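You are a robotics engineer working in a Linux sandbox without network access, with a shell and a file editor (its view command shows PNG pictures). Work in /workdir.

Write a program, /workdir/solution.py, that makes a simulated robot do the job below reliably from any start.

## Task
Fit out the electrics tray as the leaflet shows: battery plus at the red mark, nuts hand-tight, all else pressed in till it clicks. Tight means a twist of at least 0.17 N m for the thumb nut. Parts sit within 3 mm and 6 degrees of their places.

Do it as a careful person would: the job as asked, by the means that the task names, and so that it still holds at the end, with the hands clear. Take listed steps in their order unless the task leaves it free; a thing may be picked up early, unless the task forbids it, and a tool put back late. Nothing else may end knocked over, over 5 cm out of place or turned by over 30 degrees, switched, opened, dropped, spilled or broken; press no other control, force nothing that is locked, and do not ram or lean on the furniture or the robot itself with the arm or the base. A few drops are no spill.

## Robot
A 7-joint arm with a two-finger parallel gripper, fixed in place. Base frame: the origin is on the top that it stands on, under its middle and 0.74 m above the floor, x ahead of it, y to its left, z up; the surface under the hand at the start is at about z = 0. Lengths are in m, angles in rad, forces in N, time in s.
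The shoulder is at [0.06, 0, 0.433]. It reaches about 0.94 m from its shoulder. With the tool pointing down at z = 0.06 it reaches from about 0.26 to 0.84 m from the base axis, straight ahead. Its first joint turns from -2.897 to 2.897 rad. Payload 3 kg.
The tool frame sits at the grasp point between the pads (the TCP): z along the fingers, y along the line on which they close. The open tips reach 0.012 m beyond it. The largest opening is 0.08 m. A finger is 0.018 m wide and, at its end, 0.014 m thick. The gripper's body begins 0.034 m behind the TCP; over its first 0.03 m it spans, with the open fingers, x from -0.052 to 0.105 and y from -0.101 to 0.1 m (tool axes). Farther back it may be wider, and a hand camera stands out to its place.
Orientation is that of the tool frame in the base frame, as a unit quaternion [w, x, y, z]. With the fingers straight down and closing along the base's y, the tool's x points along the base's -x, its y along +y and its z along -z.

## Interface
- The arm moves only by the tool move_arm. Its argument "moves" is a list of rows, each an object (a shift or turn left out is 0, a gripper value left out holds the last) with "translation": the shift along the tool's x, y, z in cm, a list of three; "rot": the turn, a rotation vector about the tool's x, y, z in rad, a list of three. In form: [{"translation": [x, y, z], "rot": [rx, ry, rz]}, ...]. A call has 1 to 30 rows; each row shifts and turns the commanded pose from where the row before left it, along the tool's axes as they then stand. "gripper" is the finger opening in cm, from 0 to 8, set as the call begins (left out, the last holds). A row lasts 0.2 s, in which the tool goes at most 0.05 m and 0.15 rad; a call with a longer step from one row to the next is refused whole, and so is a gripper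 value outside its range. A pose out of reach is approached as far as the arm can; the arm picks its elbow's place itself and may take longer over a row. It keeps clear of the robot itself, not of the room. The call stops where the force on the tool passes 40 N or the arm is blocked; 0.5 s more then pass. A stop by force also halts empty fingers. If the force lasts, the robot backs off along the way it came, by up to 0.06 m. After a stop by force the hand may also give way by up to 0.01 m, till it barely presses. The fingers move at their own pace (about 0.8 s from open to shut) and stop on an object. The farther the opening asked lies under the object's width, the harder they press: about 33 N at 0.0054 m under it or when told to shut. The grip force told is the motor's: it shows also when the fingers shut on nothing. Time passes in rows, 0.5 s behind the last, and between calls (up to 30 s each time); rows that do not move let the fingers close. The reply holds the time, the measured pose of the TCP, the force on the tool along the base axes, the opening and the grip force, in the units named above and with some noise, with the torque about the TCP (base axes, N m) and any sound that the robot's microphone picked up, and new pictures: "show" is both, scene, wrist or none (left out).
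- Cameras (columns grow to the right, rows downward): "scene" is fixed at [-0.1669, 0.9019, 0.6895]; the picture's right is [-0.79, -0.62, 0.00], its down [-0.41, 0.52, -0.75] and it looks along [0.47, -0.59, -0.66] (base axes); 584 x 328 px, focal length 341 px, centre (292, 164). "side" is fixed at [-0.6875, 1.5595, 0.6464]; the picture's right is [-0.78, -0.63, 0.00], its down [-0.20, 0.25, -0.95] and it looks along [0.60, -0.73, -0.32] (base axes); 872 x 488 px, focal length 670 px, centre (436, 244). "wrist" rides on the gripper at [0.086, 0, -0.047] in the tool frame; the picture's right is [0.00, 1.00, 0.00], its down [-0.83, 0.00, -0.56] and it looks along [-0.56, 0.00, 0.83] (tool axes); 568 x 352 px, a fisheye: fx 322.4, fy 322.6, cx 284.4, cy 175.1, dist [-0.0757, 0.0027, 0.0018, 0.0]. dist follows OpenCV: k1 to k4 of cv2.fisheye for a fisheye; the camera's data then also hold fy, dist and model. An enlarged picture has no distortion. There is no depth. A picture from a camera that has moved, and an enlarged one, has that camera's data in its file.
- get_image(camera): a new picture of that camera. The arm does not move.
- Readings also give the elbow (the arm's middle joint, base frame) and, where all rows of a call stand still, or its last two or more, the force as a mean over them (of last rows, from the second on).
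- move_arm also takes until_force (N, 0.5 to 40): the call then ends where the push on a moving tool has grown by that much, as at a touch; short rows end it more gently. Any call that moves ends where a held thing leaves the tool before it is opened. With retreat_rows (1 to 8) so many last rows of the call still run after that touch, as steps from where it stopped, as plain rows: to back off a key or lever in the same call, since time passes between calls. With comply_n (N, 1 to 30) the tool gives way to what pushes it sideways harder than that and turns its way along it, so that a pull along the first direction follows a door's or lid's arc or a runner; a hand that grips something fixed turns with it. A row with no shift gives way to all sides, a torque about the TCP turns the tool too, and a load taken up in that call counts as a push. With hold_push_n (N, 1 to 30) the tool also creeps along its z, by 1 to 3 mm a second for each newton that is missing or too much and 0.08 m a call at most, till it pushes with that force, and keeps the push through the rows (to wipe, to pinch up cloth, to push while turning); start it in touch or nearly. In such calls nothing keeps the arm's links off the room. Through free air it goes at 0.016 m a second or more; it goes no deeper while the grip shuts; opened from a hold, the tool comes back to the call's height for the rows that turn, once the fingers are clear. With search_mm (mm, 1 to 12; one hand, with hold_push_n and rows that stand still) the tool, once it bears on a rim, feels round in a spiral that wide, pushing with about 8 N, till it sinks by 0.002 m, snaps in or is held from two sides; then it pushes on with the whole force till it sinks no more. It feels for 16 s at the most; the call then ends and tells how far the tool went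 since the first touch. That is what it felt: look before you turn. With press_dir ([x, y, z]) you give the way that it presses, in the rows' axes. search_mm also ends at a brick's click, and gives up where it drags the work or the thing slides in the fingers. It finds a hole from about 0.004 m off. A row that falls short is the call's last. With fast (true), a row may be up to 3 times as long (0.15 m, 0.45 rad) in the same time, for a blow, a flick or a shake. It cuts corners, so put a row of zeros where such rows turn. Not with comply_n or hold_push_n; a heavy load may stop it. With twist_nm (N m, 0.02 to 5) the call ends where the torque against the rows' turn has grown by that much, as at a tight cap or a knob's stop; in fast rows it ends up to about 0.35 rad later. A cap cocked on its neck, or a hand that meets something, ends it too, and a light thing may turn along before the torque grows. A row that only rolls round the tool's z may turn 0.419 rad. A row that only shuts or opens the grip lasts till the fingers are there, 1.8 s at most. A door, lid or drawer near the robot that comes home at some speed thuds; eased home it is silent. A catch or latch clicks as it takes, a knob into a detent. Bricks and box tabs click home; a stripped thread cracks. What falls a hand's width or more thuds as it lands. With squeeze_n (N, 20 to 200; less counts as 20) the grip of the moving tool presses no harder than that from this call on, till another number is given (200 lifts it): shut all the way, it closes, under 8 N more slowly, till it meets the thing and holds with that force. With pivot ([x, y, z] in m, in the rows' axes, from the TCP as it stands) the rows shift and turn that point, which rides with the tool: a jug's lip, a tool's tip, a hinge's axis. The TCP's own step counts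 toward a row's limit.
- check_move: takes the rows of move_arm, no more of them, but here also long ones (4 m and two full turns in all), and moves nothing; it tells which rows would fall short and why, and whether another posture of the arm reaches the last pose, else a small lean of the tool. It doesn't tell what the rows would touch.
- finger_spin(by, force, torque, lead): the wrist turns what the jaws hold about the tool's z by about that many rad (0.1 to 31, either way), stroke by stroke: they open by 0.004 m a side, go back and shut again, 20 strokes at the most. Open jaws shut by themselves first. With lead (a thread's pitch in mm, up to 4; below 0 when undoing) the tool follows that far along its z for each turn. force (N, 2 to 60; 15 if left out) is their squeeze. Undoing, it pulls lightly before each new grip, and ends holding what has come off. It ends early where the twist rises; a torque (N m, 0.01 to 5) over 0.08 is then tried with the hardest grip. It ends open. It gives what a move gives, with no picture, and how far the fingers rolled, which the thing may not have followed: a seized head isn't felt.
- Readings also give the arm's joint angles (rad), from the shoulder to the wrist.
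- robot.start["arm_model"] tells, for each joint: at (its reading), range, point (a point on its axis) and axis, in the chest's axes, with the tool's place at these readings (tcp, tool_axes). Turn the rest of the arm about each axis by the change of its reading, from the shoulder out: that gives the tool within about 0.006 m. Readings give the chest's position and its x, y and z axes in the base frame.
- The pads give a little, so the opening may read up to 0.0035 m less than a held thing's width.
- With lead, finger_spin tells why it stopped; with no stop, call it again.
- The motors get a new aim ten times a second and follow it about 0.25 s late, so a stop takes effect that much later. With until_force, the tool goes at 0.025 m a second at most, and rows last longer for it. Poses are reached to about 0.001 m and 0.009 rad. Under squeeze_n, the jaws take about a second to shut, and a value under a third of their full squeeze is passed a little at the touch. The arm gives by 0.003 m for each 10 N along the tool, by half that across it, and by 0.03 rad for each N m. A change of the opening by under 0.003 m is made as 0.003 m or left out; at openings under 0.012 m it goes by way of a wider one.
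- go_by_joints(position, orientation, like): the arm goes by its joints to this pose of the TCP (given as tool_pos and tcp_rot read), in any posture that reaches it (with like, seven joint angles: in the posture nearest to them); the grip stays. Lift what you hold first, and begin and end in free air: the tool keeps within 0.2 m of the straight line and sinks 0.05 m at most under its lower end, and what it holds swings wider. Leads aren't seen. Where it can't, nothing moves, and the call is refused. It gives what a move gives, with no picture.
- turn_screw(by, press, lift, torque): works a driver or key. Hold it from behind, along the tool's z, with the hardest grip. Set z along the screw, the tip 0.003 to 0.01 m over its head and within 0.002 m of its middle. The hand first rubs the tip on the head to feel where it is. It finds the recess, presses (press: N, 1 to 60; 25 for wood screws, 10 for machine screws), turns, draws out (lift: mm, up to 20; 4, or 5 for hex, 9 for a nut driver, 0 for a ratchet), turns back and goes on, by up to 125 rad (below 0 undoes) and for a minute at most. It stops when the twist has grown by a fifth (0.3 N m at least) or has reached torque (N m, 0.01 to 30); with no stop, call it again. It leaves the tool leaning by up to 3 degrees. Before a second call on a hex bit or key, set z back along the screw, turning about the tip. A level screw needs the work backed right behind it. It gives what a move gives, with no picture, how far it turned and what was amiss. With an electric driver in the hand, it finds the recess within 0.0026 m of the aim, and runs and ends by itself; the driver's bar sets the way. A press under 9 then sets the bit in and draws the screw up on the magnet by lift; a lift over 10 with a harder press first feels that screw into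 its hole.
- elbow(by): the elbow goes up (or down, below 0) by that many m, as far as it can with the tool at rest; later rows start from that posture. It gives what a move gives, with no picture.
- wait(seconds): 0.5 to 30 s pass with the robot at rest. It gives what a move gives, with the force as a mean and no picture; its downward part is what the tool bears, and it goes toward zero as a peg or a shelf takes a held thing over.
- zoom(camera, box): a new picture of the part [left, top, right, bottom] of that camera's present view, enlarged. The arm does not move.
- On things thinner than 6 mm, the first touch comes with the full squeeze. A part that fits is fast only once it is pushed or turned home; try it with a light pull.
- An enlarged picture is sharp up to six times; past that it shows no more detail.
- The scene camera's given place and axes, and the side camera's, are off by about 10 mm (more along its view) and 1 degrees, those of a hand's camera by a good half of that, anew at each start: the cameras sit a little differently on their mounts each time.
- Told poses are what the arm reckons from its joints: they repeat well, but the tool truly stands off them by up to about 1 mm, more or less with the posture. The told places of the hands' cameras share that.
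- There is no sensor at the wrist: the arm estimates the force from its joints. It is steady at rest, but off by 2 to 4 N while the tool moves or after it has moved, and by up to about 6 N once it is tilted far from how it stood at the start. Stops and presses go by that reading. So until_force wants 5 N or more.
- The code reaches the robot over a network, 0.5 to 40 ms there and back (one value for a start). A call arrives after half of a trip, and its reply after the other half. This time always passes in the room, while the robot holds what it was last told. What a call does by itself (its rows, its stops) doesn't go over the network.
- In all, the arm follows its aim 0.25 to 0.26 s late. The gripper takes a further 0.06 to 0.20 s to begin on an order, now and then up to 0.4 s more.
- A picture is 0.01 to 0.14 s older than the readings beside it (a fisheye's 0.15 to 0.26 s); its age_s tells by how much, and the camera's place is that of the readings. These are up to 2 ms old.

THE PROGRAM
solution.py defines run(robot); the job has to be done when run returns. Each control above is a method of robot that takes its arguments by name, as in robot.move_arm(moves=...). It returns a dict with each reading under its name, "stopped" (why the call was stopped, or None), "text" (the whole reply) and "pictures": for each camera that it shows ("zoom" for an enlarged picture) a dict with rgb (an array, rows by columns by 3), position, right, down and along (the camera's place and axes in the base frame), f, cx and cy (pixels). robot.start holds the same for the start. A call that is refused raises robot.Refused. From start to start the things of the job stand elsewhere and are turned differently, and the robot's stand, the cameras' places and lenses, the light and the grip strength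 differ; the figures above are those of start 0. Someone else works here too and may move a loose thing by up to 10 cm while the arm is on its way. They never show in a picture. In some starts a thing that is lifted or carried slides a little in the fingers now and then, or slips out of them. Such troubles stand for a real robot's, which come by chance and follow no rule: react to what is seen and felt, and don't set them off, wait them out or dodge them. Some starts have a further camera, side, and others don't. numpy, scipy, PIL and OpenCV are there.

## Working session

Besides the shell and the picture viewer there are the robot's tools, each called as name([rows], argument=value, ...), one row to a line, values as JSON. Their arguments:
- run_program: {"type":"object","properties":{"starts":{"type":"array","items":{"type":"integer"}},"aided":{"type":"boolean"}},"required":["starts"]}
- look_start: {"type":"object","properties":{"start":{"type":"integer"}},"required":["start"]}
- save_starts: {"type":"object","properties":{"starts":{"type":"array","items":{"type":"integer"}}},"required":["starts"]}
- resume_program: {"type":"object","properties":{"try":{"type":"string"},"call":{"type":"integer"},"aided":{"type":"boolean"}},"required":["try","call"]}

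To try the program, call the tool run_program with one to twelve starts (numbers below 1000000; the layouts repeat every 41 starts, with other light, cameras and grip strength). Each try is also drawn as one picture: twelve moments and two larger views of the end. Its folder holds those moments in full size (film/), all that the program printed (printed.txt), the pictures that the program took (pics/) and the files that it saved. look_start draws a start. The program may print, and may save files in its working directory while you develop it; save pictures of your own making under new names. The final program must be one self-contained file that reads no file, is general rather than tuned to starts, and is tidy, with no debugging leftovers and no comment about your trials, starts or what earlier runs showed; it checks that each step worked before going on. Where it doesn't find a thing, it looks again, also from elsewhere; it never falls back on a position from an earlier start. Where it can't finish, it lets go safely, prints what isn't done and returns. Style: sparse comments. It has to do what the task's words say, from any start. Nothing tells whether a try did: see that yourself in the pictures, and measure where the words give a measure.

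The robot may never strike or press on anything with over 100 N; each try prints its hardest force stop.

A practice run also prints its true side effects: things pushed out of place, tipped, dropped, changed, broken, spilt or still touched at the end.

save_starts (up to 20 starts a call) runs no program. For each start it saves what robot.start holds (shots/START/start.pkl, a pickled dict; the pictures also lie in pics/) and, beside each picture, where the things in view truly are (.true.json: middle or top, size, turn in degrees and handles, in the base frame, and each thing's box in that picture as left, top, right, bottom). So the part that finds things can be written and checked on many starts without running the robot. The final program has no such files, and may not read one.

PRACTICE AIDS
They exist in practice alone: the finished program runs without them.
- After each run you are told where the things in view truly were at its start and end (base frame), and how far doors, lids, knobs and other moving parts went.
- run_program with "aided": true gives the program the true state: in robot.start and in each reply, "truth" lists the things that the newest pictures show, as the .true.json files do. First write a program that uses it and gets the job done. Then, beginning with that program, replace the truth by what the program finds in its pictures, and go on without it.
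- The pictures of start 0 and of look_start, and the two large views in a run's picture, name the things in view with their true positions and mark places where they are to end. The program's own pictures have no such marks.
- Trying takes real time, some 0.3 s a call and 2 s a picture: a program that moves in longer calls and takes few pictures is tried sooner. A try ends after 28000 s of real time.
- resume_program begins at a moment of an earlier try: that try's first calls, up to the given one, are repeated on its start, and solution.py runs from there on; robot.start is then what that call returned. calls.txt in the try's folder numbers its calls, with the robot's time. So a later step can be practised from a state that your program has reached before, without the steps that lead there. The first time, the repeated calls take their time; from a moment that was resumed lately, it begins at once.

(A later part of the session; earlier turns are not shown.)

```bash
cd /workdir; cat src/45_parts.py src/47_search.py
```

```text
# ---------------------------------------------------------------- the parts

def fuse_shape(shape):
    shape.box(4.6, 19, (7, 19))
    for y in (-4.7, 4.7):
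        shape.box(0.8, 5.5, (0, 7), 0, y, toned=False, weight=1.5)
    return shape


def relay_shape(shape):
    shape.box(30, 24, (11, 38), fillet=0.6)
    for x, y in grid((-8, 8), (-7, 7)):
        shape.box(6.3, 0.8, (0, 11), x, y, toned=False, weight=0.7)
    return shape.strokes((-9, 0, 38), (9, 0, 38), EYE[1], UP, 8, 45)


def flasher_shape(shape):
    shape.turned([(28.2, 11), (28.2, 40), (24.2, 42)])
    for x, y in grid((-5.3, 5.3), (-7, 7)):
        shape.box(6, 0.8, (0, 11), x, y, toned=False)
    return shape


def regulator_shape(shape):
    shape.box(22, 22, (0, 14), fillet=0.6).box(41.5, 41.5, (14, 26.6), toned=False, faces=False)
    for x in steps(20, 6.65):
        first, inner = len(shape.p), abs(x) < 19
        shape.box(2.1, 41.5, (26.6, 37.8), x, toned=False, weight=0.35 if inner else 0.8, faces=False)
        shape.kind[first:] = shape.MARK if inner else shape.CREASE
    return shape


def ignition_shape(shape):
    return shape.box(51.8, 22.2, (14, 54), fillet=1.5).box(30, 14, (0, 14), toned=False, fillet=0.6)


def battery_shape(shape):
    shape.box(113, 38, (0, 85), fillet=1.5)
    for x in (-40, 40):
        shape.ring(16, 85.5, x, -9, weight=2).turned([(8, 85.5), (8, 93)], x, -9)
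    shape.face(rot(2, around(6))[:, :, 0] * 6.2 + (-40, -9, 85.5), UP, 2000, False)
    return shape


def bar_shape(shape):
    shape.box(158, 14, (0, 4)).box(48, 14, (4, 12))
    for x, (z, facing) in itertools.product((-70, 70), ((0, -1), (4, 1))):
        shape.ring(7.5, z, x, 0, facing, weight=2)
    return shape


def nut_shape(shape):
    return shape.turned([(24.5, 0), (24.5, 15)]).ring(7, 15).ring(7, 0, facing=-1)


def cap_shape(shape):
    shape.circle(7.8, 10, 0, 0, (1, 0), (1, 0), shape.MARK, False)
    return shape.turned([(15.6, 0), (15.6, 13.7), (13.6, 15)]).ring(9, 0, facing=-1, weight=2)


def cover_shape(shape):
    return shape.box(132, 34, (0, 22.6))


def sphere_points(n):
    z, a = 1 - (2 * np.arange(n) + 1) / n, np.arange(n) * PI * (3 - np.sqrt(5))
    return rot(2, a) @ rot(1, np.arccos(z))


class Kind:
    """A sort of part. Its fold tells how many turns about its z axis look alike; 0 is round."""

    def __init__(self, name, colour, build, boxes, fold=2, sides=(0, PI / 2), accent='grey'):
        self.name, self.colour, self.accent, self.boxes, self.fold = name, colour, accent, boxes, fold
        self.corners = boxes.corners()
        self.centre = boxes.T[0, :3, 3]
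        self.core = boxes.h[0]
        self.round = len(boxes.h) >= 4
        if self.round:
            self.core = self.core[[0, 0, 2]]
            rings = boxes.T[::4, 2, 3, None] + np.outer(boxes.h[::4, 2], (-1, 1))
            self.corners = np.concatenate([rot(2, around(24))[:, :, 0] * r + UP * z
                                           for r, zs in zip(boxes.h[::4, 0], rings) for z in zs])
        self.height = self.corners[:, 2].max()
        self.radius = norm(self.corners - self.centre).max()
        self.slack = np.clip(self.radius / 8, 2, 4)
        girth = 0.8 * np.sort(boxes.h[0])[1]
        self.shape = build(Shape(np.clip(self.radius / 9, 2, 4), girth))
        self.rough = build(Shape(np.clip(self.radius / 3.2, 4, 12), girth))
        self.rests = np.array([EYE, rot(0, PI)] + [rot(0, PI / 2) @ rot(2, side) for side in sides])
        turns = around(4 * int(1.2 * self.radius / self.slack + 1))
        self.rolls = turns[:len(turns) // fold if fold else 1]
        self.resting = np.concatenate([rot(2, self.rolls if i < 2 else turns) @ R for i, R in enumerate(self.rests)])
        self.heights = -self.lowest(self.placed(self.resting, np.zeros(3)))

    def leaning(self):
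        rolls = around(24)[:24 // self.fold if self.fold else 1]
        return (sphere_points(150)[:, None] @ rot(2, rolls)).reshape(-1, 3, 3)

    def placed(self, R, middle):
        return pose(middle - R @ self.centre, R)

    def middle(self, T):
        return carry(T, [self.centre])[..., 0, :]

    def lowest(self, T):
        return carry(T, self.corners)[..., 2].min(-1)


FUSE_BOXES = Boxes.block(5, 19, (7, 19)) + Boxes.block(1, 15, (0, 7))
FUSES = {amps: Kind('%d A fuse' % amps, colour, fuse_shape, FUSE_BOXES)
         for amps, colour in ((5, 'orange'), (10, 'red'), (15, 'blue'), (20, 'yellow'), (30, 'green'))}
RELAY = Kind('relay', 'black', relay_shape, Boxes.block(30, 24, (11, 38)) + Boxes.block(23, 1, (0, 11), 0, -7)
             + Boxes.block(23, 1, (0, 11), 0, 7))
FLASHER = Kind('flasher', 'orange', flasher_shape, Boxes.drum(28, (11, 42)) + Boxes.drum(19, (0, 11)),
               sides=around(8)[:4])
REGULATOR = Kind('regulator', 'grey', regulator_shape, Boxes.block(42, 42, (14, 38)) + Boxes.block(22, 22, (0, 14)))
IGNITION = Kind('ignition unit', 'blue', ignition_shape, Boxes.block(52, 22, (14, 54)) + Boxes.block(30, 14, (0, 14)))
BATTERY = Kind('battery', 'grey', battery_shape, Boxes.block(113, 38, (0, 85)) + Boxes.block(8, 8, (85, 94), -40, -9)
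               + Boxes.block(8, 8, (85, 94), 40, -9), 1, around(4), 'red')
BAR = Kind('bar', 'brass', bar_shape, Boxes.block(48, 14, (0, 12)) + Boxes.block(158, 14, (0, 4)), sides=[0])
NUT = Kind('thumb nut', 'brass', nut_shape, Boxes.drum(24.5, (0, 15)), 0, [0])
RED_CAP, BLACK_CAP = (Kind(name + ' cap', colour, cap_shape, Boxes.drum(16, (0, 15)), 0, [0])
                      for name, colour in (('red', 'red'), ('black', 'black')))
COVER = Kind('fuse cover', 'grey', cover_shape, Boxes.block(132, 34, (0, 23)), sides=[0])


# ---------------------------------------------------------------- finding parts in pictures

TABLE = (-530, 530, -260, 232)
PRINTED = sum([Boxes.block(w + 3, d + 3, (24, 26), x, y) for x, y, w, d in LABELS], Boxes())


class Find:
    """A pose of a part, and how well the pictures bear it out."""

    def __init__(self, kind, T, patches, resting):
        if kind is NUT and T[2, 2] < 0:
            T = T @ pose(2 * kind.centre, rot(0, PI))
        self.kind, self.T, self.resting = kind, T, resting
        good, due = support(kind.shape, patches, T)
        self.share = good / max(due, 0.25 * kind.radius * len(patches), 3 * kind.radius)
        gaps = clearance(kind.boxes, T, SOLID)[0]
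        sunk = -min(gaps[0], clearance(kind.boxes, T, GROUND).min())
        self.score = ((good - 0.45 * due + 0.03 * due * resting * (1 + 0.7 * T[2, 2])) / kind.radius
                      - max(sunk - 1.5, 0) - np.clip(0.3 * (gaps.min() - 1.5), 0, 1.2))


def ground_level(xy):
    xy = np.asarray(xy)[..., None, :2]
    inside = (abs(xy - GROUND.T[:, :2, 3]) <= GROUND.h[:, :2]).all(-1)
    return (inside * (GROUND.T[:, 2, 3] + GROUND.h[:, 2])).max(-1)


def level_with(kind, T):
    """T turned onto the nearest face that the part can rest on, and the angle that this takes."""
    ups = kind.rests[:, 2]
    if kind.round:
        ups = np.array([UP, -UP, unit(T[2, :3] * (1, 1, 0))])
    else:
        ups = np.r_[ups, -ups]
    up = T[:3, :3] @ ups[(ups @ T[2, :3]).argmax()]
    angle = angle_between(up, UP)
    return moved(T, np.r_[0, 0, 0, unit(np.cross(up, UP)) * angle], kind.centre), angle


def refine(kind, patches, T, resting, reach=None):
    reach = reach or 1.2 * kind.slack
    turn = reach / kind.radius
    spread = [reach, reach, 0.5, 1e-5, 1e-5, turn] if resting else [reach] * 3 + [2 * turn] * 3
    for reaches in ((reach, 0.7 * reach), (max(0.45 * reach, 1), 0.9, 0.7)):
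        T = fit(kind.shape, patches, T, spread, reaches, kind.centre)
    return Find(kind, T, patches, resting)


def settle(kind, patches, T, reach=None):
    """The best pose near T: free, or at rest on a face."""
    free = refine(kind, patches, T, False, reach)
    flat, angle = level_with(kind, free.T)
    if angle > 0.2:
        return free
    low, level = kind.lowest(flat), ground_level(kind.middle(flat))
    flat = shifted(flat, UP * (level - low) * (abs(level - low) < 2.5))
    return max(free, refine(kind, patches, flat, True, 1.5), key=lambda find: find.score)


def patches_round(kind, views, centre, radius, blockers):
    probes = centre + grid((-1, 1), (-1, 1), [0]) * min(radius, 15)
    blockers = blockers.near(centre, radius + 90)
    views = [view for view in views if view.holds(view.project(probes)).sum() > 2]
    return [Patch(view, centre, radius + 6, kind.colour, 0.3 + kind.radius / 250, blockers, kind.accent) for view in views]


def colour_votes(kind, views, points, ignored):
    """How much of the part's colour the views show round each point."""
    total, count = np.zeros(points.shape[:-1]), np.zeros(points.shape[:-1])
    for view in views:
        k = min(1, norm(view.middle - view.eye) / view.f)
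        uv = view.project(points)
        if not view.holds(uv).any():
            continue
        small = cv2.resize(view.rgb, None, fx=k, fy=k, interpolation=cv2.INTER_AREA) * view.gains
        valid = cv2.resize(view.valid, small.shape[1::-1], interpolation=cv2.INTER_NEAREST)
        for corners in carry(inv(view.T), (ignored + view.blockers).corners()).reshape(-1, 8, 3):
            if corners[:, 2].min() > 5:
                cv2.fillConvexPoly(valid, cv2.convexHull((view.pixel(corners) * k).astype(np.int32)), 0)
        maps = np.dstack([belief(tone(small, kind.colour.replace('black', 'grey'))) * valid, valid]).astype(np.float32)
        maps = cv2.GaussianBlur(maps, (0, 0), 0.45 * np.sort(kind.boxes.h[0])[1])
        votes = np.array([sample(maps, layer) for layer in (uv + 0.5) * k - 0.5]) * view.holds(uv)[..., None]
        total += votes[..., 0]
        count += votes[..., 1]
    return total / (count + 0.25)


def best_few(kind, patches, rotations, middles, count):
    """The best-supported combinations of a rotation and a place for the part's middle."""
    centre = middles.mean(0)
    poses = kind.placed(rotations[0], centre + rotations[1][:, None] * UP)
    scores = sum(patch.sweep(kind.rough, poses, middles - centre, kind.slack) for patch in patches)
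    where, tops = scores.argmax(1), scores.max(1)
    poses = shifted(poses, middles[where] - centre)
    probes = carry(poses, [kind.centre - UP * kind.radius, kind.centre + UP * kind.radius])
    across = poses[:, :3, 0] * (kind.fold > 0)
    chosen = []
    while len(chosen) < count and tops.max() > 0:
        i = tops.argmax()
        chosen.append(poses[i])
        aligned = across @ across[i] if kind.fold == 1 else abs(across @ across[i])
        tops[(norm(probes - probes[i]).max(1) < 0.55 * kind.radius) & (aligned >= 0.85 * aligned[i])] = 0
    return chosen


def best_of(kind, finds, known):
    finds = [find for find in finds if find and clearance(kind.boxes, find.T, known).min() > -3]
    return max(finds, key=lambda find: find.score, default=None)


def search_among(kind, views, places, middles, known, sure=0.75):
    """The best pose of a part that rests on one of the places or leans with its middle at one of the middles."""
    centre = places.mean(0) + UP * kind.heights.mean()
    patches = patches_round(kind, views, centre, norm(places - places.mean(0)).max() + kind.radius, FITTINGS + known)
    if not patches:
        return None
    finds = [refine(kind, patches, T, True) for lift in ((0, 6.5) if kind is BAR else (0,))
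             for T in best_few(kind, patches, (kind.resting, kind.heights), places + UP * lift, 4)]
    best = best_of(kind, finds, known)
    best = best and best_of(kind, [best, settle(kind, patches, best.T)], known)
    if not best or best.share < sure:
        rotations = kind.leaning()
        leaning = best_few(kind, patches, (rotations, np.zeros(len(rotations))), middles, 5)
        best = best_of(kind, [best] + [settle(kind, patches, T) for T in leaning], known)
    return best


def floor_of(region, step):
    X, Y = np.meshgrid(np.arange(*region[:2], step), np.arange(*region[2:], step))
    return np.dstack([X, Y, ground_level(np.dstack([X, Y]))])


def search_near(kind, views, centre, reach, known, sure=0.75):
    offsets = steps(reach, kind.slack)
    places = centre + grid(offsets, offsets, [0])
    places[:, 2] = ground_level(places)
    return search_among(kind, views, places, centre + grid(*[steps(1, 1) * 1.5 * kind.slack] * 3), known, sure)


def search_by_colour(kind, views, region, known, ignored):
    floor = floor_of(region, kind.slack)
    levels = np.arange(kind.heights.min(), kind.heights.max() + 8, 1.5 * kind.slack)
    ignored = ignored + known + (Boxes(GROUND.T[2], GROUND.h[2] + (0, 0, 14)) if kind.colour not in HUES else PRINTED)
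    votes = colour_votes(kind, views, floor + UP * levels[:, None, None, None], ignored)
    peaks = votes.max(0)
    count, labels = cv2.connectedComponents((peaks > 0.3).astype(np.uint8))
    best = None
    for mask in sorted((labels == i for i in range(1, count)), key=lambda mask: -np.sort(peaks[mask])[-12:].sum())[:6]:
        mask = mask & (peaks > 0.6 * peaks[mask].max())
        places = floor[cv2.dilate(mask.astype(np.uint8), np.ones((3, 3), np.uint8)) > 0]
        k, n = np.unravel_index(np.argsort(-votes[:, mask].ravel())[:60], (len(levels), mask.sum()))
        best = best_of(kind, [best, search_among(kind, views, places, floor[mask][n] + UP * levels[k, None], known)], known)
        if best and best.share > 0.8:
            break
    return best


def search_by_outline(kind, views, region, known, ignored):
    """Tries resting poses all over the region, whatever the colours."""
    floor = floor_of(region, 1.3 * kind.slack)
    tops = []
    for strip in np.array_split(floor, floor.shape[0] // 28 + 1):
        for tile in np.array_split(strip, floor.shape[1] // 28 + 1, 1):
            places = tile.reshape(-1, 3)
            places = places[(known + ignored).distance(places + UP * kind.heights.min()).min(1) > kind.core.min()]
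            centre = tile.mean((0, 1))
            patches = patches_round(kind, views, centre, np.ptp(tile[..., :2], axis=(0, 1)).max() * 0.7 + kind.radius, Boxes())
            if len(places) and patches:
                poses = kind.placed(kind.resting, centre + kind.heights[:, None] * UP)
                scores = sum(patch.sweep(kind.rough, poses, places - centre, kind.slack) for patch in patches)
                i, j = np.unravel_index(scores.argmax(), scores.shape)
                tops.append((scores[i, j] / np.sqrt(len(patches)), kind.middle(poses[i]) + places[j] - centre))
    tops.sort(key=lambda top: -top[0])
    return best_of(kind, [search_near(kind, views, middle, 2 * kind.slack, known) for _, middle in tops[:4]], known)


def search(kind, views, region, known, ignored):
    """The best pose of a part of this kind in the region, or None."""
    best = search_by_colour(kind, views, region, known, ignored)
    if not best or best.share < 0.62:
        best = best_of(kind, [best, search_by_outline(kind, views, region, known, ignored)], known)
    return best
```

```bash
cd /workdir; cat src/50_station.py src/60_planning.py
```

```text
# ---------------------------------------------------------------- moving about and looking

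BERTH = 22.0


class Station:
    """The arm and its camera at the bench."""

    def __init__(self, robot):
        self.robot = robot
        self.arm = Arm(robot)
        self.joints = self.arm.joints
        self.lens = robot.start['pictures']['wrist']
        self.mount = inv(self.arm.told) @ View([self.lens], None, 0).mount
        self.correction = np.eye(4)
        self.gains = np.ones(3, np.float32)
        self.fixed = STAND
        self.loose = Boxes()
        self.load = Boxes()

    def obstacles(self):
        return self.fixed + self.loose

    def arm_clearance(self, q, obstacles=None):
        centres, radii = self.joints.balls(q)
        obstacles = self.obstacles() if obstacles is None else obstacles
        return (obstacles.distance(carry(self.arm.base, centres)).min(-1) - radii).min(-1)

    def posture(self, T, also=(), obstacles=None, margin=12):
        """The easiest clear posture at T from which the other poses can be reached, and its strain."""
        to_base = inv(self.arm.base)
        q = self.joints.postures(to_base @ T)
        strain = self.joints.strain(q)
        for _ in range(5):
            if not len(q) or strain.min() > 3:
                break
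            best = strain.argmin()
            way = [q[best]]
            for other in also:
                way.append(self.joints.follow(way[-1], to_base @ other))
                if way[-1] is None or self.joints.slack(way[-1]) < 0.04:
                    break
            else:
                if self.arm_clearance(np.array(way), obstacles).min() > margin:
                    return way[-1], float(self.joints.strain(np.array(way)).max())
            keep = abs(q - q[best]).max(1) > 0.35
            q, strain = q[keep], strain[keep]
        return None, np.inf

    def gaps(self, q):
        """The room round the hand and round the arm's links in each posture."""
        movers = fingers(self.arm.width, self.arm.width) + HAND + self.load
        T = self.arm.base @ self.joints.forward(q)
        return clearance(movers, T, self.obstacles(), BERTH).min(1), np.minimum(self.arm_clearance(q), BERTH)

    def way_is_clear(self, a, b):
        q = a + np.linspace(0, 1, 6 + int(12 * abs(b - a).max()))[:, None] * (b - a)
        hand, links = self.gaps(q)
        p = self.joints.forward(q)[:, :3, 3]
        due = np.minimum(hand[0] + 0.15 * norm(p - p[0]), hand[-1] + 0.15 * norm(p - p[-1]))
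        return bool((hand >= np.minimum(due, BERTH) - 0.5).all() and links.min() >= links[[0, -1]].min() - 3)

    def raised(self, q, height):
        T = self.arm.base @ self.joints.forward(q)
        if T[2, 3] >= height:
            return q
        outward = unit((T[:3, 3] - self.arm.base[:3, 3]) * (1, 1, 0))
        for out in (0, 50, 110, -60):
            up = self.joints.follow(q, inv(self.arm.base) @ shifted(T, UP * (height - T[2, 3]) + outward * out))
            if up is not None and self.joints.slack(up) > 0.02:
                return up
        return q

    def travel(self, T, q=None):
        """Goes through free air to T, as low as is safe."""
        q = self.posture(T)[0] if q is None else q
        if q is None:
            raise Trouble('a place is out of reach')
        stops = np.array([self.arm.q, q])
        if not self.way_is_clear(*stops):
            ends = [*stops, stops.mean(0)]
            vias = [self.raised(end, height) for end in ends for height in (110, 150, 200, 280, 380)]
            for end, (shoulder, elbow) in itertools.product(ends, ((0, 2.1), (-0.45, 2.4))):
                vias += [np.r_[end[0], shoulder, 0, elbow, end[4:]], np.r_[end[0], shoulder, 0, elbow, 0, 1.1, end[6]]]
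            stops = np.r_[stops, np.array(vias)[np.minimum(*self.gaps(np.array(vias))) >= 0.7 * BERTH]]
        lengths = abs(stops[:, None] - stops).max(-1) + 0.5
        checked = set()
        while True:
            before = dijkstra(lengths, indices=1, return_predecessors=True)[1]
            if before[0] < 0:
                raise Trouble('no clear way to a place')
            way = [0]
            while way[-1] != 1:
                way.append(before[way[-1]])
            for leg in zip(way, way[1:]):
                if leg not in checked and not self.way_is_clear(*stops[list(leg)]):
                    lengths[leg] = lengths[leg[::-1]] = 0
                    break
                checked.add(leg)
            else:
                for i in way[1:-1]:
                    self.arm.swing(stops[i])
                return self.arm.swing(q, T)

    def camera(self, T):
        return T @ self.mount @ self.correction

    def zoom(self, boxes):
        self.arm.rest()
        pictures = [self.robot.zoom(camera='wrist', box=box)['pictures']['zoom'] for box in boxes]
        return self.register(View(pictures, self.arm.told, self.arm.width))

    def register(self, view):
        view.T = self.arm.base @ view.mount @ self.correction
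        view.gains = self.gains
        view.blockers = fingers(view.opening, view.opening).at(self.arm.base @ view.told)
        return view

    def shoot(self, points, grain=0.5):
        """A view that takes in the points, with pixels of at most about grain mm."""
        p = carry(inv(self.camera(self.arm.T)), points)
        xy = np.clip(p[:, :2] / np.maximum(p[:, 2:], 10), (-0.7, -0.58), (0.7, 0.5))
        lo, extent = xy.min(0), np.maximum(np.ptp(xy, axis=0), 0.05)
        counts = np.ceil(extent / (540 * grain / max(p[:, 2].mean(), 40)))
        half = max(0.525 * (extent / counts).max(), 0.14)
        boxes = []
        for tile in grid(*map(range, counts.astype(int))):
            corners = lo + extent * (tile + 0.5) / counts + half * grid((-1, 1), (-1, 1))
            theta = np.arctan(norm(corners))
            radius = theta * (1 + self.lens['dist'][0] * theta ** 2) * self.lens['f']
            uv = unit(corners) * radius[:, None] + (self.lens['cx'], self.lens['cy'])
            u, v = np.clip(uv, 0, self.lens['rgb'].shape[1::-1]).round().T
            boxes.append([int(u[:2].max()), int(v[::2].max()), int(u[2:].min()), int(v[1::2].min())])
        view = self.zoom(boxes)
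        view.middle = np.mean(points, 0)
        return view

    def relate(self, view, blockers=Boxes()):
        """Sets the view right by the bench's edges in it; returns the correction."""
        patch = Patch(view, view.middle, 600, 'bright', blockers=blockers)
        drift = inv(fit(BENCH, [patch], np.eye(4), [0.8] * 3 + [0.002] * 3, (2, 1.5, 1, 0.7), view.middle))
        view.T, view.blockers = drift @ view.T, view.blockers.at(drift)
        return drift

    def viewpoint(self, target, distance, bearing, slant=0.55, freedom=0.8):
        """A clear pose from which the camera sees the target from about this bearing and slant."""
        turn, lower, above, far = grid(steps(freedom, 0.2), (0, -0.15, 0.2), (0.15, 0, 0.3), (1, 1.25, 1.55, 2)).T
        R = tool(bearing + turn + PI, 0.6 - slant - lower - above)
        sight = (rot(2, bearing + turn) @ rot(1, slant + lower))[:, :, 2]
        eyes = target + sight * (distance * far)[:, None]
        T = pose(eyes - R @ self.mount[:3, 3], R)
        cost = abs(turn) + 1.5 * abs(lower) + 2 * abs(above - 0.15) + 1.5 * (far - 1)
        obstacles = self.obstacles()
        movers = fingers(self.arm.width, self.arm.width) + HAND + self.load
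        cost += 9 * (clearance(movers, T, obstacles, 25).min(1) < 25)
        cost += 2 * obstacles.hide(target + sight * 22, eyes)
        best = (8, None, None)
        for i in np.argsort(cost):
            if cost[i] >= best[0]:
                break
            q, strain = self.posture(T[i], margin=25)
            best = min(best, (cost[i] + strain, T[i], q), key=lambda item: item[0])
        if best[1] is None:
            raise Trouble('no place to look from')
        return best[1:]

    def find_tray(self):
        def overlook(azimuth):
            T = pose(rot(2, azimuth) @ (390, 0, 400), tool(azimuth, 0.45))
            self.arm.swing(self.posture(T)[0], T)

        if self.arm.T[2, 3] < 330:
            self.arm.nudge(UP * (330 - self.arm.T[2, 3]))
        for azimuth in (0.2, 0.9, -0.6, -1.4, 1.6):
            overlook(azimuth)
            for T in tray_candidates(self.zoom([[0, 0, *self.lens['rgb'].shape[1::-1]]])):
                if 250 < norm(T[:2, 3]) < 700 and T[0, 3] > 0:
                    overlook(np.arctan2(T[1, 3], T[0, 3]))
                    T, share = tray_in(self.shoot(carry(T, TRAY_CORNERS), 1), T)
                    if share > 0.4:
                        return self.set_board(T)
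        raise Trouble('the tray was not found')

    def set_board(self, T):
        """T is the board's pose in the robot's frame."""
        middle = carry(T, [TRAY_MIDDLE])[0]
        R = rot(2, np.arctan2(T[1, 0], T[0, 0]))
        self.arm.base = inv(pose((middle - R @ TRAY_MIDDLE) * (1, 1, 0), R))
        self.nominal = self.arm.base
        self.stand = STAND.at(self.arm.base)
        self.fixed = GROUND + FITTINGS + ROOM + self.stand

    def survey(self, turn=0.0):
        """Views of the whole bench, from both sides."""
        views = []
        for x, bearing in ((-330, 0), (-330, PI), (0, PI), (0, 0), (330, PI), (330, 0)):
            try:
                self.travel(*self.viewpoint(np.array([x, 20.0, 10]), 400, bearing + turn, 0.45))
            except Trouble:
                continue
            views.append(self.shoot(grid((x - 200, x + 200), (-230, 245), [10]), 0.55))
        return views

    def calibrate(self):
        """Finds the camera's true place on the hand and the board's on the table; returns a survey."""
        views, trays = [], []
        for bearing in (-PI / 2, PI, PI / 2, 0, 2.4, -0.8, 0.8, -2.4):
            aside = rot(2, bearing)[:, 1] * 70 * (-1) ** len(views)
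            try:
                self.travel(*self.viewpoint(TRAY_MIDDLE + aside, 280, bearing, 0.45, 0.4))
            except Trouble:
                continue
            view = self.shoot(TRAY_CORNERS)
            T, share = tray_in(view, np.eye(4))
            if share > 0.4:
                views.append(view)
                trays.append(inv(view.T) @ T)
            if len(views) == 4:
                break
        if len(views) < 3:
            raise Trouble('the tray could not be measured')

        def board(x):
            return pose((x[6], x[7], 0), rot(2, x[8]))

        def place(x):
            return inv(self.arm.base @ np.array([view.mount for view in views]) @ moved(np.eye(4), x)) @ board(x)

        def adopt(x):
            self.correction = moved(np.eye(4), x)
            self.set_board(inv(self.arm.base) @ board(x))
            for view in views:
                self.register(view)
            x[6:] = 0

        spread = np.array([6, 6, 12, 0.015, 0.015, 0.015, 30, 30, 0.1])
        probes = TRAY_MIDDLE + grid((-90, 90), (-50, 50), [0])
        x = np.zeros(9)
        for _ in range(3):
            miss = [carry(place(x + d), probes).ravel() for d in np.r_[[0 * x], np.diag(spread * 1e-3)]]
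            J, r = np.transpose(miss[1:] - miss[0]) * 1e3, miss[0] - carry(np.array(trays), probes).ravel()
            x += np.linalg.solve(J.T @ J + np.eye(9), -J.T @ r - x / spread) * spread
        adopt(x)
        self.gains = white_balance(views)
        survey = self.survey()
        views += survey
        patches = [Patch(view, view.middle, 600, 'bright') for view in views]
        adopt(align(BENCH, patches, place, spread, (5, 4, 3, 2, 1.5, 1, 0.7), x))
        return survey


# ---------------------------------------------------------------- choosing grips

STEP = 3.0
HOVER = 30.0
FLOOR = Boxes.block(2000, 2000, (-40, 0))


def pinches(kind, T, skewed):
    """Lines to close the fingers on: the line, the normal of the faces that it meets, and the skew between them."""
    R = T[:3, :3]
    normals = list(R.T)
    if kind.round:
        level = unit(np.cross(R[:, 2], UP)) if abs(R[2, 2]) < 0.999 else R[:, 0]
        normals = [R[:, 2]] + [spin(R[:, 2] * a) @ level for a in around(24)[:12]]
    if not skewed:
        return [(n, n, 0.0) for n in normals if abs(n[2]) < 0.4]
    lines = []
    for n in normals[:2] if kind.round and abs(R[2, 2]) < 0.8 else normals:
        for turn, roll in grid(steps(0.6, 0.2), steps(0.22, 0.11)):
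            line = (rot(2, np.arctan2(n[1], n[0]) + turn) @ rot(1, roll))[:, 0]
            skew = angle_between(line, n)
            if 0.05 < skew < np.clip(14 / kind.radius, 0.25, 0.8) and not (turn and kind.round and abs(R[2, 2]) > 0.8):
                lines.append((line, n, skew))
    return lines


class Grips:
    """Ways to pinch a part that lies at T. G holds the tool's poses in the part's frame."""
    PAD = grid(np.arange(-8.5, 9), [0], np.arange(-8.5, TIP))

    def __init__(self, kind, T, skewed=False):
        tilts = steps(0.7, 0.35) if skewed else steps(1.05, 0.0875 if kind.radius < 18 and not kind.round else 0.131)
        found = [self.on_line(kind, T, tilts, *pinch) for pinch in pinches(kind, T, skewed)]
        found = [item for item in found if item] or [(np.zeros((0, 4, 4)), [], [], [])]
        self.G, self.width, self.cost, self.flush = (np.concatenate(column) for column in zip(*found))

    def on_line(self, kind, T, tilts, line, normal, skew):
        corners = carry(T, kind.corners)
        reach = corners @ line
        width = np.ptp(reach)
        if width > 68:
            return None
        middle = kind.middle(T)
        middle = middle + line * ((reach.max() + reach.min()) / 2 - middle @ line)
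        endwise = abs(normal @ T[:3, 2]) > 0.9
        first = T[:3, 0] if endwise else T[:3, 2]
        plane = np.array([first, np.cross(normal, first)])
        half = abs(plane @ T[:3, :3]) @ kind.core
        if endwise:
            half = np.minimum(half, np.maximum(abs(kind.corners[kind.corners[:, 2] < 0.1, :2]).max(0), 2.3))
        if kind.round:
            half = 0.8 * half if endwise else np.array([kind.core[2], 3])
        down = unit(line * line[2] - UP)
        side = np.cross(line, down)
        wide, tall = half @ abs(plane @ side), half @ abs(plane[:, 2])
        top = middle[2] + tall
        levels = np.linspace(max(corners[:, 2].min() + 0.7, top - 24), top - 2.2, int(np.clip(2 * tall, 3, 9)))
        offsets = np.unique(np.r_[np.linspace(-1, 1, 7 if skew else 11) * (wide + 7), 0])
        tilt, offset, level = grid(tilts, offsets, levels).T
        z = np.outer(np.cos(tilt), down) + np.outer(np.sin(tilt), side)
        R = np.stack([np.cross(line, z), np.broadcast_to(line, z.shape), z], -1)
        drop = abs(R[:, 2]) @ (9, width / 2 + 15, TIP)
        p = np.outer(offset, side) + np.outer((level + drop - middle[2]) / down[2], down)
        pad = ((plane @ R) @ self.PAD.T + (p @ plane.T)[..., None]).astype(np.float32)
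        touch = (abs(pad) < half[:, None]).all(1)
        area = touch.sum(1)
        lever = norm((pad * touch[:, None]).sum(2) / np.maximum(area, 1)[:, None] @ plane * (1, 1, 0.2))
        ample = min(2.4 * half.prod(), 260)
        cost = (0.45 * np.maximum(ample / np.maximum(area, 1), 1) + lever * (0.25 if kind is BATTERY else 0.04)
                + 0.5 * tilt ** 2 + 3 * abs(line[2]) + 0.7 * endwise + (1.5 + 4 * skew) * (skew > 0))
        keep = area > max(0.16 * ample, 7)
        G = inv(T) @ pose(middle + p[keep], R[keep])
        G = np.r_[G, G @ pose(R=rot(2, PI))]
        return G, np.full(len(G), round(width, 1)), np.tile(cost[keep], 2), np.full(len(G), not skew)


def tightness(gap):
    return np.where(gap > -0.8, 3 / np.clip(gap + 1, 0.2, 6) - 0.5, np.inf)


def passage(P, width, way, obstacles, ground=GROUND, length=HOVER, spare=1.0):
    """The cost of the hand's coming down to the poses P from the directions way, with its fingers just open."""
    cost = np.zeros(len(P))
    way = np.broadcast_to(way, (len(P), 3))
    for w in np.unique(width):
        jaws = fingers(w, w + 2 * spare)
        tips = Boxes(jaws.T[:2], jaws.h[:2])
        index = np.nonzero(np.broadcast_to(width, len(P)) == w)[0]
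        gap = np.full(len(index), 5.0)
        stages = [(tips, 0, obstacles, 0), (tips, 0, ground, None), (HAND, 0, obstacles + ground, 2), (jaws, 0, obstacles, 0)]
        stages += [(jaws, far, obstacles + ground, 0) for far in (4.5, 11, 20) if far < length]
        stages += [(jaws + HAND, far, obstacles + ground, 1) for far in np.arange(length, 8, -15)]
        for movers, far, things, margin in stages:
            gaps = clearance(movers, shifted(P[index], way[index] * far), things, 5 + (margin or 0)).min(1)
            gap = np.where(gaps > 0.2, gap, -1) if margin is None else np.minimum(gap, gaps - margin)
            cost[index] = tightness(gap)
            index, gap = index[gap > -0.8], gap[gap > -0.8]
    return cost


def cheapest(costs, extras, limit=np.inf, budget=6000):
    """The index with the least cost once the extra costs, which are slow to reckon, are added; and that cost."""
    order = np.argsort(costs)[:budget]
    best = None
    for first in range(0, len(order), 300):
        index = order[first:first + 300]
        total = costs[index]
        for extra in extras[:-1]:
            index, total = index[total < limit], total[total < limit]
            total = total + extra(index) if len(index) else total
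        for k in np.argsort(total):
            if total[k] >= limit:
                break
            cost = total[k] + extras[-1](index[k])
            if cost < limit:
                best, limit = index[k], cost
        if costs[order[first]] >= limit:
            break
    return best, limit if best is not None else np.inf
```

```bash
cd /workdir; cat src/62_planner.py src/70_lookout.py
```

```text
class Seat:
    """A place on the tray. The part is clear of it with its foot above entry, and may be let go up to lift early."""

    def __init__(self, kind, x, y, foot, entry, lift=0.0):
        self.kind, self.T, self.entry, self.lift = kind, pose((x, y, foot)), entry, lift
        self.plug = lift > 0
        self.clicks = kind not in (BATTERY, BAR, NUT)
        self.part, self.clicked, self.tries = None, False, 0

    def poses(self):
        """Poses in which to let go of the part, and their costs."""
        kind = self.kind
        leans = (0, 0.1, -0.1, 0.2, -0.2) if kind in FUSES.values() else [0]
        yaw, lift, lean = grid(around(24 if kind.round else kind.fold), np.unique(np.linspace(0, self.lift, 4)), leans).T
        T = pose(self.T[:3, 3] + np.outer(lift, UP), rot(2, yaw) @ rot(1, lean))
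        cost = 0.4 * (lift > 0) + 0.15 * lift + 30 * lean ** 2 + 3 * abs(lean)
        keep = (lean == 0) | (lift > 3.5)
        return T[keep], cost[keep]

    def miss(self, T):
        """How far a part at T is from sitting here: sideways, upwards and by turn."""
        d = T[:3, 3] - self.T[:3, 3]
        turns = [angle_between(T[:3, 2], UP)]
        if not self.kind.round:
            turns = [norm(spin_of(rot(2, yaw) @ T[:3, :3])) for yaw in around(self.kind.fold)]
        return norm(d[:2]), d[2], min(turns)

    def takes(self, T):
        """Whether a part at T has entered far enough to be pressed home."""
        aside, above, turn = self.miss(T)
        return aside < 3.5 and T[2, 3] < self.entry - 1 and turn < (0.35 if self.clicks else 0.08)

    def has(self, T):
        aside, above, turn = self.miss(T)
        return aside < 2.5 and above < 2 and turn < 0.1


class Part:
    """T is None while the part is lost or held. A sure part can be reached for without a closer look."""

    def __init__(self, kind):
        self.kind, self.T, self.sure, self.seat = kind, None, False, None
        self.last = None
        self.moves = 0
        self.failed = []
        self.mirages = Boxes()


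class Plan:
    """A pinch (the tool at P, coming from the direction way) and where it takes the part; or a shove."""

    def __init__(self, cost=np.inf, **details):
        self.cost = cost
        self.__dict__.update(details)


def rest_poses(kind, G):
    """For each grip, the ways to set the part on a floor, and how far each is from ready to be fitted."""
    ups = np.r_[EYE, -EYE[:2]] * np.ones((len(G), 1, 1))
    if kind.round:
        across = unit(np.cross(G[:, :3, 1], UP) + 1e-6 * G[:, :3, 0] * (1, 1, 0))
        ups = np.stack([across, -across, ups[:, 2]], 1)
    left = np.where(ups[..., 2] > 0.5, 0.0, STEP + 1)
    if kind in FUSES.values():
        left = np.where(abs(ups[..., 0]) > 0.5, 2.0, np.where(ups[..., 2] > 0.5, 6.0, np.inf))
    elif kind is NUT:
        ups, left = np.c_[ups.transpose(0, 2, 1), -ups[:, 2, :, None]].transpose(0, 2, 1), np.c_[left, 0 * left[:, 0]]
    axis = np.cross(ups, UP) + 1e-9 * EYE[0]
    R = spin((unit(axis) * angle_between(ups, UP)[..., None]).reshape(-1, 3))
    T = pose(R=R)
    T = shifted(T, -kind.middle(T) * (1, 1, 0) - np.outer(kind.lowest(T), UP))
    return T.reshape(len(G), -1, 4, 4), left


class Planner(Station):
    def __init__(self, robot):
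        super().__init__(robot)
        self.parts = []
        self.strains = {}

    def boxes(self, *without):
        return sum([p.kind.boxes.at(p.T) for p in self.parts if p.T is not None and p not in without], Boxes())

    def obstacles(self):
        return self.fixed + self.loose + self.boxes()

    def around(self, *without):
        return FITTINGS + ROOM + self.stand + self.boxes(*without)

    def strain(self, P, way=UP):
        key = (*np.round(P[:3, 3] / 20), *np.round(P[:3, 1:3].ravel() * 14), *np.round(way * 3))
        if key not in self.strains:
            self.strains[key] = self.posture(P, [shifted(P, way * HOVER)], self.fixed)[1]
        return self.strains[key]

    def choose(self, part, T, grips, ends, prior, end_cost, end_strain, limit, without):
        """The best pairing of a grip with one of the part's poses at the end; prior has a cost for each pairing."""
        kind, P, obstacles = part.kind, T @ grips.G, self.around(part, *without)
        costs, ways = np.full(len(P), np.nan), np.tile(UP, (len(P), 1))
        pinned = clearance(kind.boxes, shifted(T, np.outer((0, 6, 14, 24), UP)), obstacles).min(1)
        doubt = 3.0 * (pinned[1:].min() < min(pinned[0], 0) - 1.5) + np.zeros(len(P))
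        for failed in part.failed:
            doubt += 2.5 * (abs(P - failed)[:, :3, 1:3].max((1, 2)) < 0.2) * (norm(P[:, :3, 3] - failed[:3, 3]) < 6)

        def pick_cost(index):
            index = index // prior.shape[1]
            new = np.unique(index[np.isnan(costs[index])])
            costs[new] = passage(P[new], grips.width[new], UP, obstacles)
            new = new[(costs[new] > 1.5) & (P[new, 2, 2] > -0.95)]
            along = passage(P[new], grips.width[new], -P[new, :3, 2], obstacles) + 0.7
            new, along = new[along < costs[new]], along[along < costs[new]]
            costs[new], ways[new] = along, -P[new, :3, 2]
            return costs[index]

        def tools(index):
            i, j = np.divmod(index, prior.shape[1])
            return ends[i, j] @ grips.G[i], grips.width[i]

        def strain(index):
            i = index // prior.shape[1]
            return self.strain(P[i], ways[i]) + end_strain(tools(index)[0])

        best, cost = cheapest((prior + (grips.cost + doubt)[:, None]).ravel(),
                              [pick_cost, lambda index: end_cost(*tools(index)), strain], limit)
        if best is None:
            return Plan()
        i, j = divmod(best, prior.shape[1])
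        return Plan(cost, part=part, P=P[i], G=grips.G[i], width=grips.width[i], way=ways[i], flush=grips.flush[i],
                    end=ends[i, j], seat=None, push=None)

    def seat_costs(self, part, seat, G, without=()):
        """The poses to let go in at the seat; their first cost with each grip; and the slower cost of the room there."""
        ends, cost = seat.poses()
        tilt = np.arccos(np.clip(-ends[:, 2, :3] @ G[:, :3, 2].T, -1, 1)).T
        off = norm(G[:, :2, 3])[:, None]
        prior = cost + np.where(tilt < (1.1 if seat.plug else 0.8), tilt * (1.5 if seat.lift > 5 else 4.5), np.inf)
        if seat.kind is NUT:
            prior = np.where(tilt < 0.1, prior + off, np.inf)
        obstacles = self.around(part, *without)

        def room(P, width):
            return passage(P, np.maximum(width, 11), UP, obstacles, length=seat.entry + 12 - seat.T[2, 3])

        return np.broadcast_to(ends, (len(G),) + ends.shape), prior, room

    def floor_costs(self, part, G):
        ends, left = rest_poses(part.kind, G)
        tilt = np.arccos(np.clip(-(ends[..., 2, :3] * G[:, None, :3, 2]).sum(-1), -1, 1))
        prior = np.where(tilt < 1.06, STEP + left * (1 + 0.5 * part.moves) + 0.4 * tilt ** 2, np.inf)
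        return ends, prior, lambda P, width: passage(shifted(P, UP * 0.4), width, UP, Boxes(), FLOOR, 0)

    def pinch(self, part, T, seat, without=(), limit=25.0, skew=True):
        """The best way to take the part from T to the seat, or to a free spot where that is easier."""
        best = Plan(limit)
        for skewed in (False, True)[:1 + skew]:
            if skewed and best.cost < STEP + 5:
                break
            grips = Grips(part.kind, T, skewed)
            if not len(grips.G):
                continue
            direct = seat and (not skewed or seat.kind is COVER)
            for to_seat in (True, False)[not direct:]:
                costs = self.seat_costs(part, seat, grips.G, without) if to_seat else self.floor_costs(part, grips.G)
                plan = self.choose(part, T, grips, *costs, self.strain if to_seat else lambda P: 0.3,
                                   min(best.cost, 12) if to_seat else best.cost, without)
                if plan.cost < best.cost:
                    best, plan.seat = plan, seat if to_seat else None
        return best if best.cost < limit else Plan()

    def ending(self, part, G, width, seat):
        """Where to take a part that is held with the grip G: to the seat, or onto a floor."""
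        best = Plan()
        for goal in [seat, None][not seat:]:
            ends, prior, room = self.seat_costs(part, seat, G[None]) if goal else self.floor_costs(part, G[None])
            P = ends[0] @ G
            prior = prior[0] + (0.1 * norm(P[:, :3, 0] - self.arm.T[:3, 0]) if goal else 0)
            i, cost = cheapest(prior, [lambda i: room(P[i], np.full(len(i), width)),
                                       lambda i: self.strain(P[i]) if goal else 3.0], best.cost)
            if i is not None:
                best = Plan(cost, end=ends[0, i], seat=goal)
        return best

    def free_spot(self, part, end, G, width, start, seat):
        """Where to set down the part, which end gives on a floor, so that the next step is easy."""
        kind = part.kind
        spots = floor_of((-440, 460, -260, 200), 20).reshape(-1, 3)
        size = norm(carry(end, kind.corners)[:, :2]).max()
        edge = rot(2, around(8))[:, :, 0] * (size + 10)
        flat = (ground_level(spots[:, None] + edge) == spots[:, 2:]).all(1)
        obstacles = self.around(part)
        room = obstacles.distance(spots + UP * 8).min(1) - size
        reach = norm(spots[:, :2] - self.arm.base[:2, 3])
        way = norm(spots - start) + (norm(spots - seat.T[:3, 3]) if seat else 0)
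        cost = 20 / np.clip(room, 1, 70) + ((reach - 510) / 150) ** 2 + way / 500 + 0.5 * (spots[:, 2] == PLATE_TOP)
        cost[~flat | (room < 18)] = np.inf
        if not seat:
            cost += 3 * (spots[:, 2] == PLATE_TOP) + 3 * (norm(spots - start) < 110)
        tried = []
        while len(tried) < 14 and cost.min() < np.inf:
            tried.append((spots[cost.argmin()], cost.min()))
            cost[norm(spots - tried[-1][0]) < 55] = np.inf
        T = np.concatenate([pose(spot, rot(2, around(16))) @ end for spot, _ in tried])
        cost = np.repeat([c for _, c in tried], 16) + passage(shifted(T @ G, UP * 0.4), width, UP, obstacles, spare=3)
        best, least, looked = None, np.inf, 0
        cost += [self.strain(P) if c < np.inf else 0 for P, c in zip(T @ G, cost)]
        while looked < 10 and cost.min() + 2 < least and not (looked > 2 and best is not None):
            i = cost.argmin()
            total = cost[i] + (self.pinch(part, T[i], seat, skew=False).cost if seat else 0)
            best, least = (T[i], total) if total < least else (best, least)
            cost[i] = np.inf
            cost += 0.5 * (abs(T[:, :3, :3] - T[i, :3, :3]).max((1, 2)) < 0.5) + 0.2 * (norm(T[:, :3, 3] - T[i, :3, 3]) < 40)
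            looked += 1
        if best is None:
            raise Trouble('there is no free spot for the ' + kind.name)
        return best

    def shove(self, part, seat, without=(), limit=25.0):
        """The best push with shut fingers that brings the part to where it can be pinched."""
        kind, T = part.kind, part.T
        obstacles, corners = self.around(part, *without), carry(T, kind.corners)
        low, middle = corners[:, 2].min(), kind.middle(T)
        level = T[:3, abs(T[2, :3]).argmin()]
        best = Plan(limit)
        for heading in np.arctan2(level[1], level[0]) + around(4 if kind.radius > 40 else 8):
            d = rot(2, heading)[:, 0]
            far = np.arange(0, 100, 2.0)
            gaps = clearance(kind.boxes, shifted(T, np.outer(far, d) + UP), obstacles + GROUND).min(1)
            free = (gaps > min(gaps[0], 0.9) - 0.5) & (ground_level(middle + np.outer(far + 12, d)) >= low - 2)
            longest = far[np.cumprod(free).sum() - 1]
            yaw, tilt, height = grid(around(4), steps(0.7, 0.175), np.unique(np.minimum((1, 6, 11), np.ptp(corners[:, 2]) - 3.5))).T
            R = tool(heading + yaw, tilt)
            P = pose(middle * (1, 1, 0) + np.outer(low + height + abs(R[:, 2]) @ (9, 14, TIP), UP), R)
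            P = shifted(P, -R[:, :, 2] * (1, 1, 0) * TIP - d * (middle @ d - (corners @ d).min() + 40))
            for _ in range(5):
                P = shifted(P, np.outer(clearance(fingers(0, 0), P, kind.boxes.at(T), 40).min(1) - 2.5, d))
            ways = np.where(tilt[:, None], -R[:, :, 2], UP)
            cost = STEP + 2 + 2 * abs(tilt) + 0.05 * height + passage(P, 0, ways, obstacles, spare=0)
            done = 0
            for length in sorted({min(v, longest) for v in (12, 22, 34, 48, 66, 90)} - {0, 2, 4}):
                for part_way in np.arange(length + 2.5, done, -8):
                    cost = np.maximum(cost, STEP + 2 + passage(shifted(P, d * part_way), 0, UP, obstacles, length=0, spare=0))
                done = length
                i, total = cheapest(cost, [lambda i: self.strain(P[i], ways[i])], best.cost - 1)
                if i is None:
                    break
                total += length / 40
                total += self.pinch(part, shifted(T, d * length), seat, without, best.cost - total).cost
                if total < best.cost:
                    best = Plan(total, part=part, P=P[i], way=ways[i], push=d * (length + 2.5))
        return best if best.cost < limit else Plan()

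    def next_step(self, part, seat, depth=0):
        """What to do next to get the part to the seat or out of the way: this may be to move another part."""
        best = self.pinch(part, part.T, seat)
        if best.cost < 10 + 2 * part.moves:
            return best
        if depth == 0:
            best = min(best, self.shove(part, seat, limit=min(best.cost, 25)), key=lambda plan: plan.cost)
        sites = [part.kind.middle(part.T)] + ([seat.T[:3, 3]] if seat else [])
        near = [(p.kind.boxes.at(p.T).distance(np.array(sites)).min(), p) for p in self.parts
                if p is not part and p.T is not None and not p.seat]
        near = [p for gap, p in sorted(near, key=lambda item: item[0]) if gap < 130][:5]
        for without in [[p] for p in near] + [near[:n] for n in range(2, len(near) + 1)]:
            limit = min(best.cost, 40) - (STEP + 2) * len(without)
            if depth > 1 or limit < 2 or (len(without) > 1 and best.cost < 20):
                break
            freed = self.pinch(part, part.T, seat, without, limit)
            if depth == 0 and min(best.cost, freed.cost) > 20 and (len(without) == len(near) or without[0] in near[:2]):
                freed = self.shove(part, seat, without, limit)
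            if freed.cost < np.inf:
                plan = self.next_step(without[0], None, depth + 1)
                plan.cost = freed.cost + min(plan.cost, plan.cost - 4) + (STEP + 2) * (len(without) - 1) + 2
                best = min(best, plan, key=lambda plan: plan.cost)
        return best


def seats():
    """The leaflet's places in its order."""
    fuses = [Seat(FUSES[amps], x, y, PLATE_TOP, top, 6) for amps, (x, y, _, _, top) in zip((5, 10, 15, 10, 20, 30), FUSE_SOCKETS)]
    plugs = [Seat(kind, x, y, PLATE_TOP, top, 4.5) for kind, (x, y, *_, top) in
             zip((RELAY, RELAY, FLASHER, REGULATOR, IGNITION), SOCKETS[6:8] + [ROUND_SOCKET] + SOCKETS[8:])]
    return (fuses[::-1] + [Seat(COVER, -58, -48, PLATE_TOP, 44)] + plugs
            + [Seat(BATTERY, -45, 58, PLATE_TOP, 49), Seat(BAR, -45, 67, 110, STUD_TOP)]
            + [Seat(NUT, x, y, 120, STUD_TOP) for x, y in STUDS]
            + [Seat(RED_CAP, -85, 49, 111, 119), Seat(BLACK_CAP, -5, 49, 111, 119)])


# ---------------------------------------------------------------- keeping track of the parts

STOCK = ([BATTERY, COVER, IGNITION, FLASHER, REGULATOR, RELAY, RELAY, BAR, NUT, NUT, RED_CAP, BLACK_CAP]
         + [FUSES[amps] for amps in (30, 15, 10, 10, 20, 5)])
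ANYWHERE = Boxes.span((-500, 500), (-200, 230), (0, 115))
LEAFLET = Boxes(ROOM.T[0], ROOM.h[0] - (0, 22, 0))


def difference(kind, A, B):
    """How far apart two poses of a part put its corners."""
    return norm(carry(A, kind.corners)[:, None] - carry(B, kind.corners)).min(1).max()


class Lookout(Planner):
    def look(self, points, grain=0.3):
        """A view of the points; the arm's frame is set right by it."""
        self.arm.base = self.nominal
        view = self.shoot(points, grain)
        self.arm.base = self.relate(view, self.boxes() + self.load.at(self.arm.T)) @ self.nominal
        return view

    def look_from(self, bearing, centre, distance, points, grain=0.3):
        try:
            self.travel(*self.viewpoint(centre, distance, bearing))
        except Trouble:
            return []
        return [self.look(points, grain)]

    def bearings(self):
        present = np.arctan2(self.arm.T[1, 0], self.arm.T[0, 0])
        roomy = 1 if self.arm.q[6] > -0.8 else -1
        return present + roomy * np.array([0, 2.1, 4.2, 1.0])

    def note(self, part, find, sure):
        part.T, part.last, part.sure = find.T, part.kind.middle(find.T), sure

    def seek(self, part, views, region):
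        find = search(part.kind, views, region, self.boxes() + part.mirages, LEAFLET + self.stand)
        if find and find.share > 0.42:
            self.note(part, find, find.share > 0.72 and find.resting)

    def take_stock(self, views):
        for view in views:
            self.relate(view, self.boxes())
        for part in self.parts:
            if part.T is None:
                self.seek(part, views, TABLE)

    def hunt(self, part):
        """Looks for a lost part round its last place, then everywhere."""
        try:
            if part.last is not None:
                x, y, _ = centre = part.last
                part.last = None
                self.loose = Boxes.block(260, 260, (0, 30 + 2 * part.kind.radius), x, y)
                points, views = centre + CORNERS * (140, 140, 0), []
                for bearing in self.bearings():
                    views += self.look_from(bearing, centre, 300, points, 0.45) if len(views) < 2 else []
                self.seek(part, views, (x - 135, x + 135, y - 135, min(y + 135, 260)))
            if part.T is None:
                self.loose, self.arm.base = ANYWHERE, self.nominal
                self.surveys += 1
                self.take_stock(self.survey(0.7 * (-1) ** self.surveys))
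        finally:
            self.loose = Boxes()
        if part.T is None:
            part.mirages = Boxes()
            raise Trouble('the %s was not found' % part.kind.name)

    def refit(self, part, views, T, reach=None):
        kind = part.kind
        patches = patches_round(kind, views, kind.middle(T), kind.radius + 6, FITTINGS + self.boxes(part))
        return settle(kind, patches, T, reach) if patches else None

    def locate(self, part, views, reach, good=0.75):
        """The part near the place where it is thought to be."""
        kind, known = part.kind, self.boxes(part)
        find = self.refit(part, views, part.T)
        if not find or find.share < good:
            find = best_of(kind, [find, search_near(kind, views, kind.middle(part.T), reach, known)], known)
        return find

    def inspect(self, part):
        """Looks closely at a part from several sides; one that is not there counts as lost."""
        kind, centre, views, find = part.kind, part.kind.middle(part.T), [], None
        points = centre + CORNERS * (kind.radius + 22) * (1, 1, 0.5)
        for bearing in self.bearings():
            views += self.look_from(bearing, centre, 130 + 1.7 * kind.radius, points, 0.3 + kind.radius / 600)
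            if len(views) > 1:
                find = self.locate(part, views, 14, 0.85)
                if len(views) > 2 or not find or not 0.4 < find.share < 0.7:
                    break
        if not find or find.share < 0.5:
            part.mirages += Boxes(pose(centre), (0.1, 0.1, 0.1)) if not part.last is centre else Boxes()
            part.T, part.sure = None, False
            return
        self.note(part, find, True)
        for other in self.parts:
            if other is not part and other.T is not None and not other.seat:
                if other.kind.boxes.at(other.T).distance(centre).min() < kind.radius + 25:
                    find = self.refit(other, views, other.T)
                    if find and find.share > 0.65:
                        self.note(other, find, other.sure)

    def in_hand(self, view, part, G, loose=False):
        """The grip on a held part as the view shows it, and the share of the part that bears it out."""
        kind, hand, held = part.kind, self.arm.T, inv(G)
        patch = Patch(view, kind.middle(hand @ held), kind.radius + 16, kind.colour, 0.25, accent=kind.accent)
        to_camera = inv(view.T) @ hand
        spread = np.array([1.2, 0.6, 1.5, 0.01, 0.06, 0.01]) * (1 + 2 * loose)

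        def attempt(slide, turn, reaches):
            start = moved(np.eye(4), np.r_[slide, 0, turn, 0]) @ held
            x = align(kind.shape, [patch], lambda x: [to_camera @ moved(np.eye(4), x) @ start], spread, reaches)
            found = moved(np.eye(4), x) @ start
            good, due = support(kind.shape, [patch], hand @ found)
            doubt = 0.012 * difference(kind, found, held)
            return good / max(due, 1.5 * kind.radius) - doubt, found

        share, found = attempt(np.zeros(3), 0, (2, 1.5, 1, 0.7))
        if share < 0.7:
            slides = [np.zeros(3)] + [d * far for d in (-hand[2, :3] * (1, 0, 1), EYE[0], -EYE[0]) for far in (3, 6)]
            other = max((attempt(slide, turn, (2.5, 1.5, 1, 0.7)) for slide in slides for turn in steps(0.4, 0.2)),
                        key=lambda item: item[0])
            if other[0] > share + 0.06:
                share, found = other
        return (inv(found) if share > 0.4 else G), share
```

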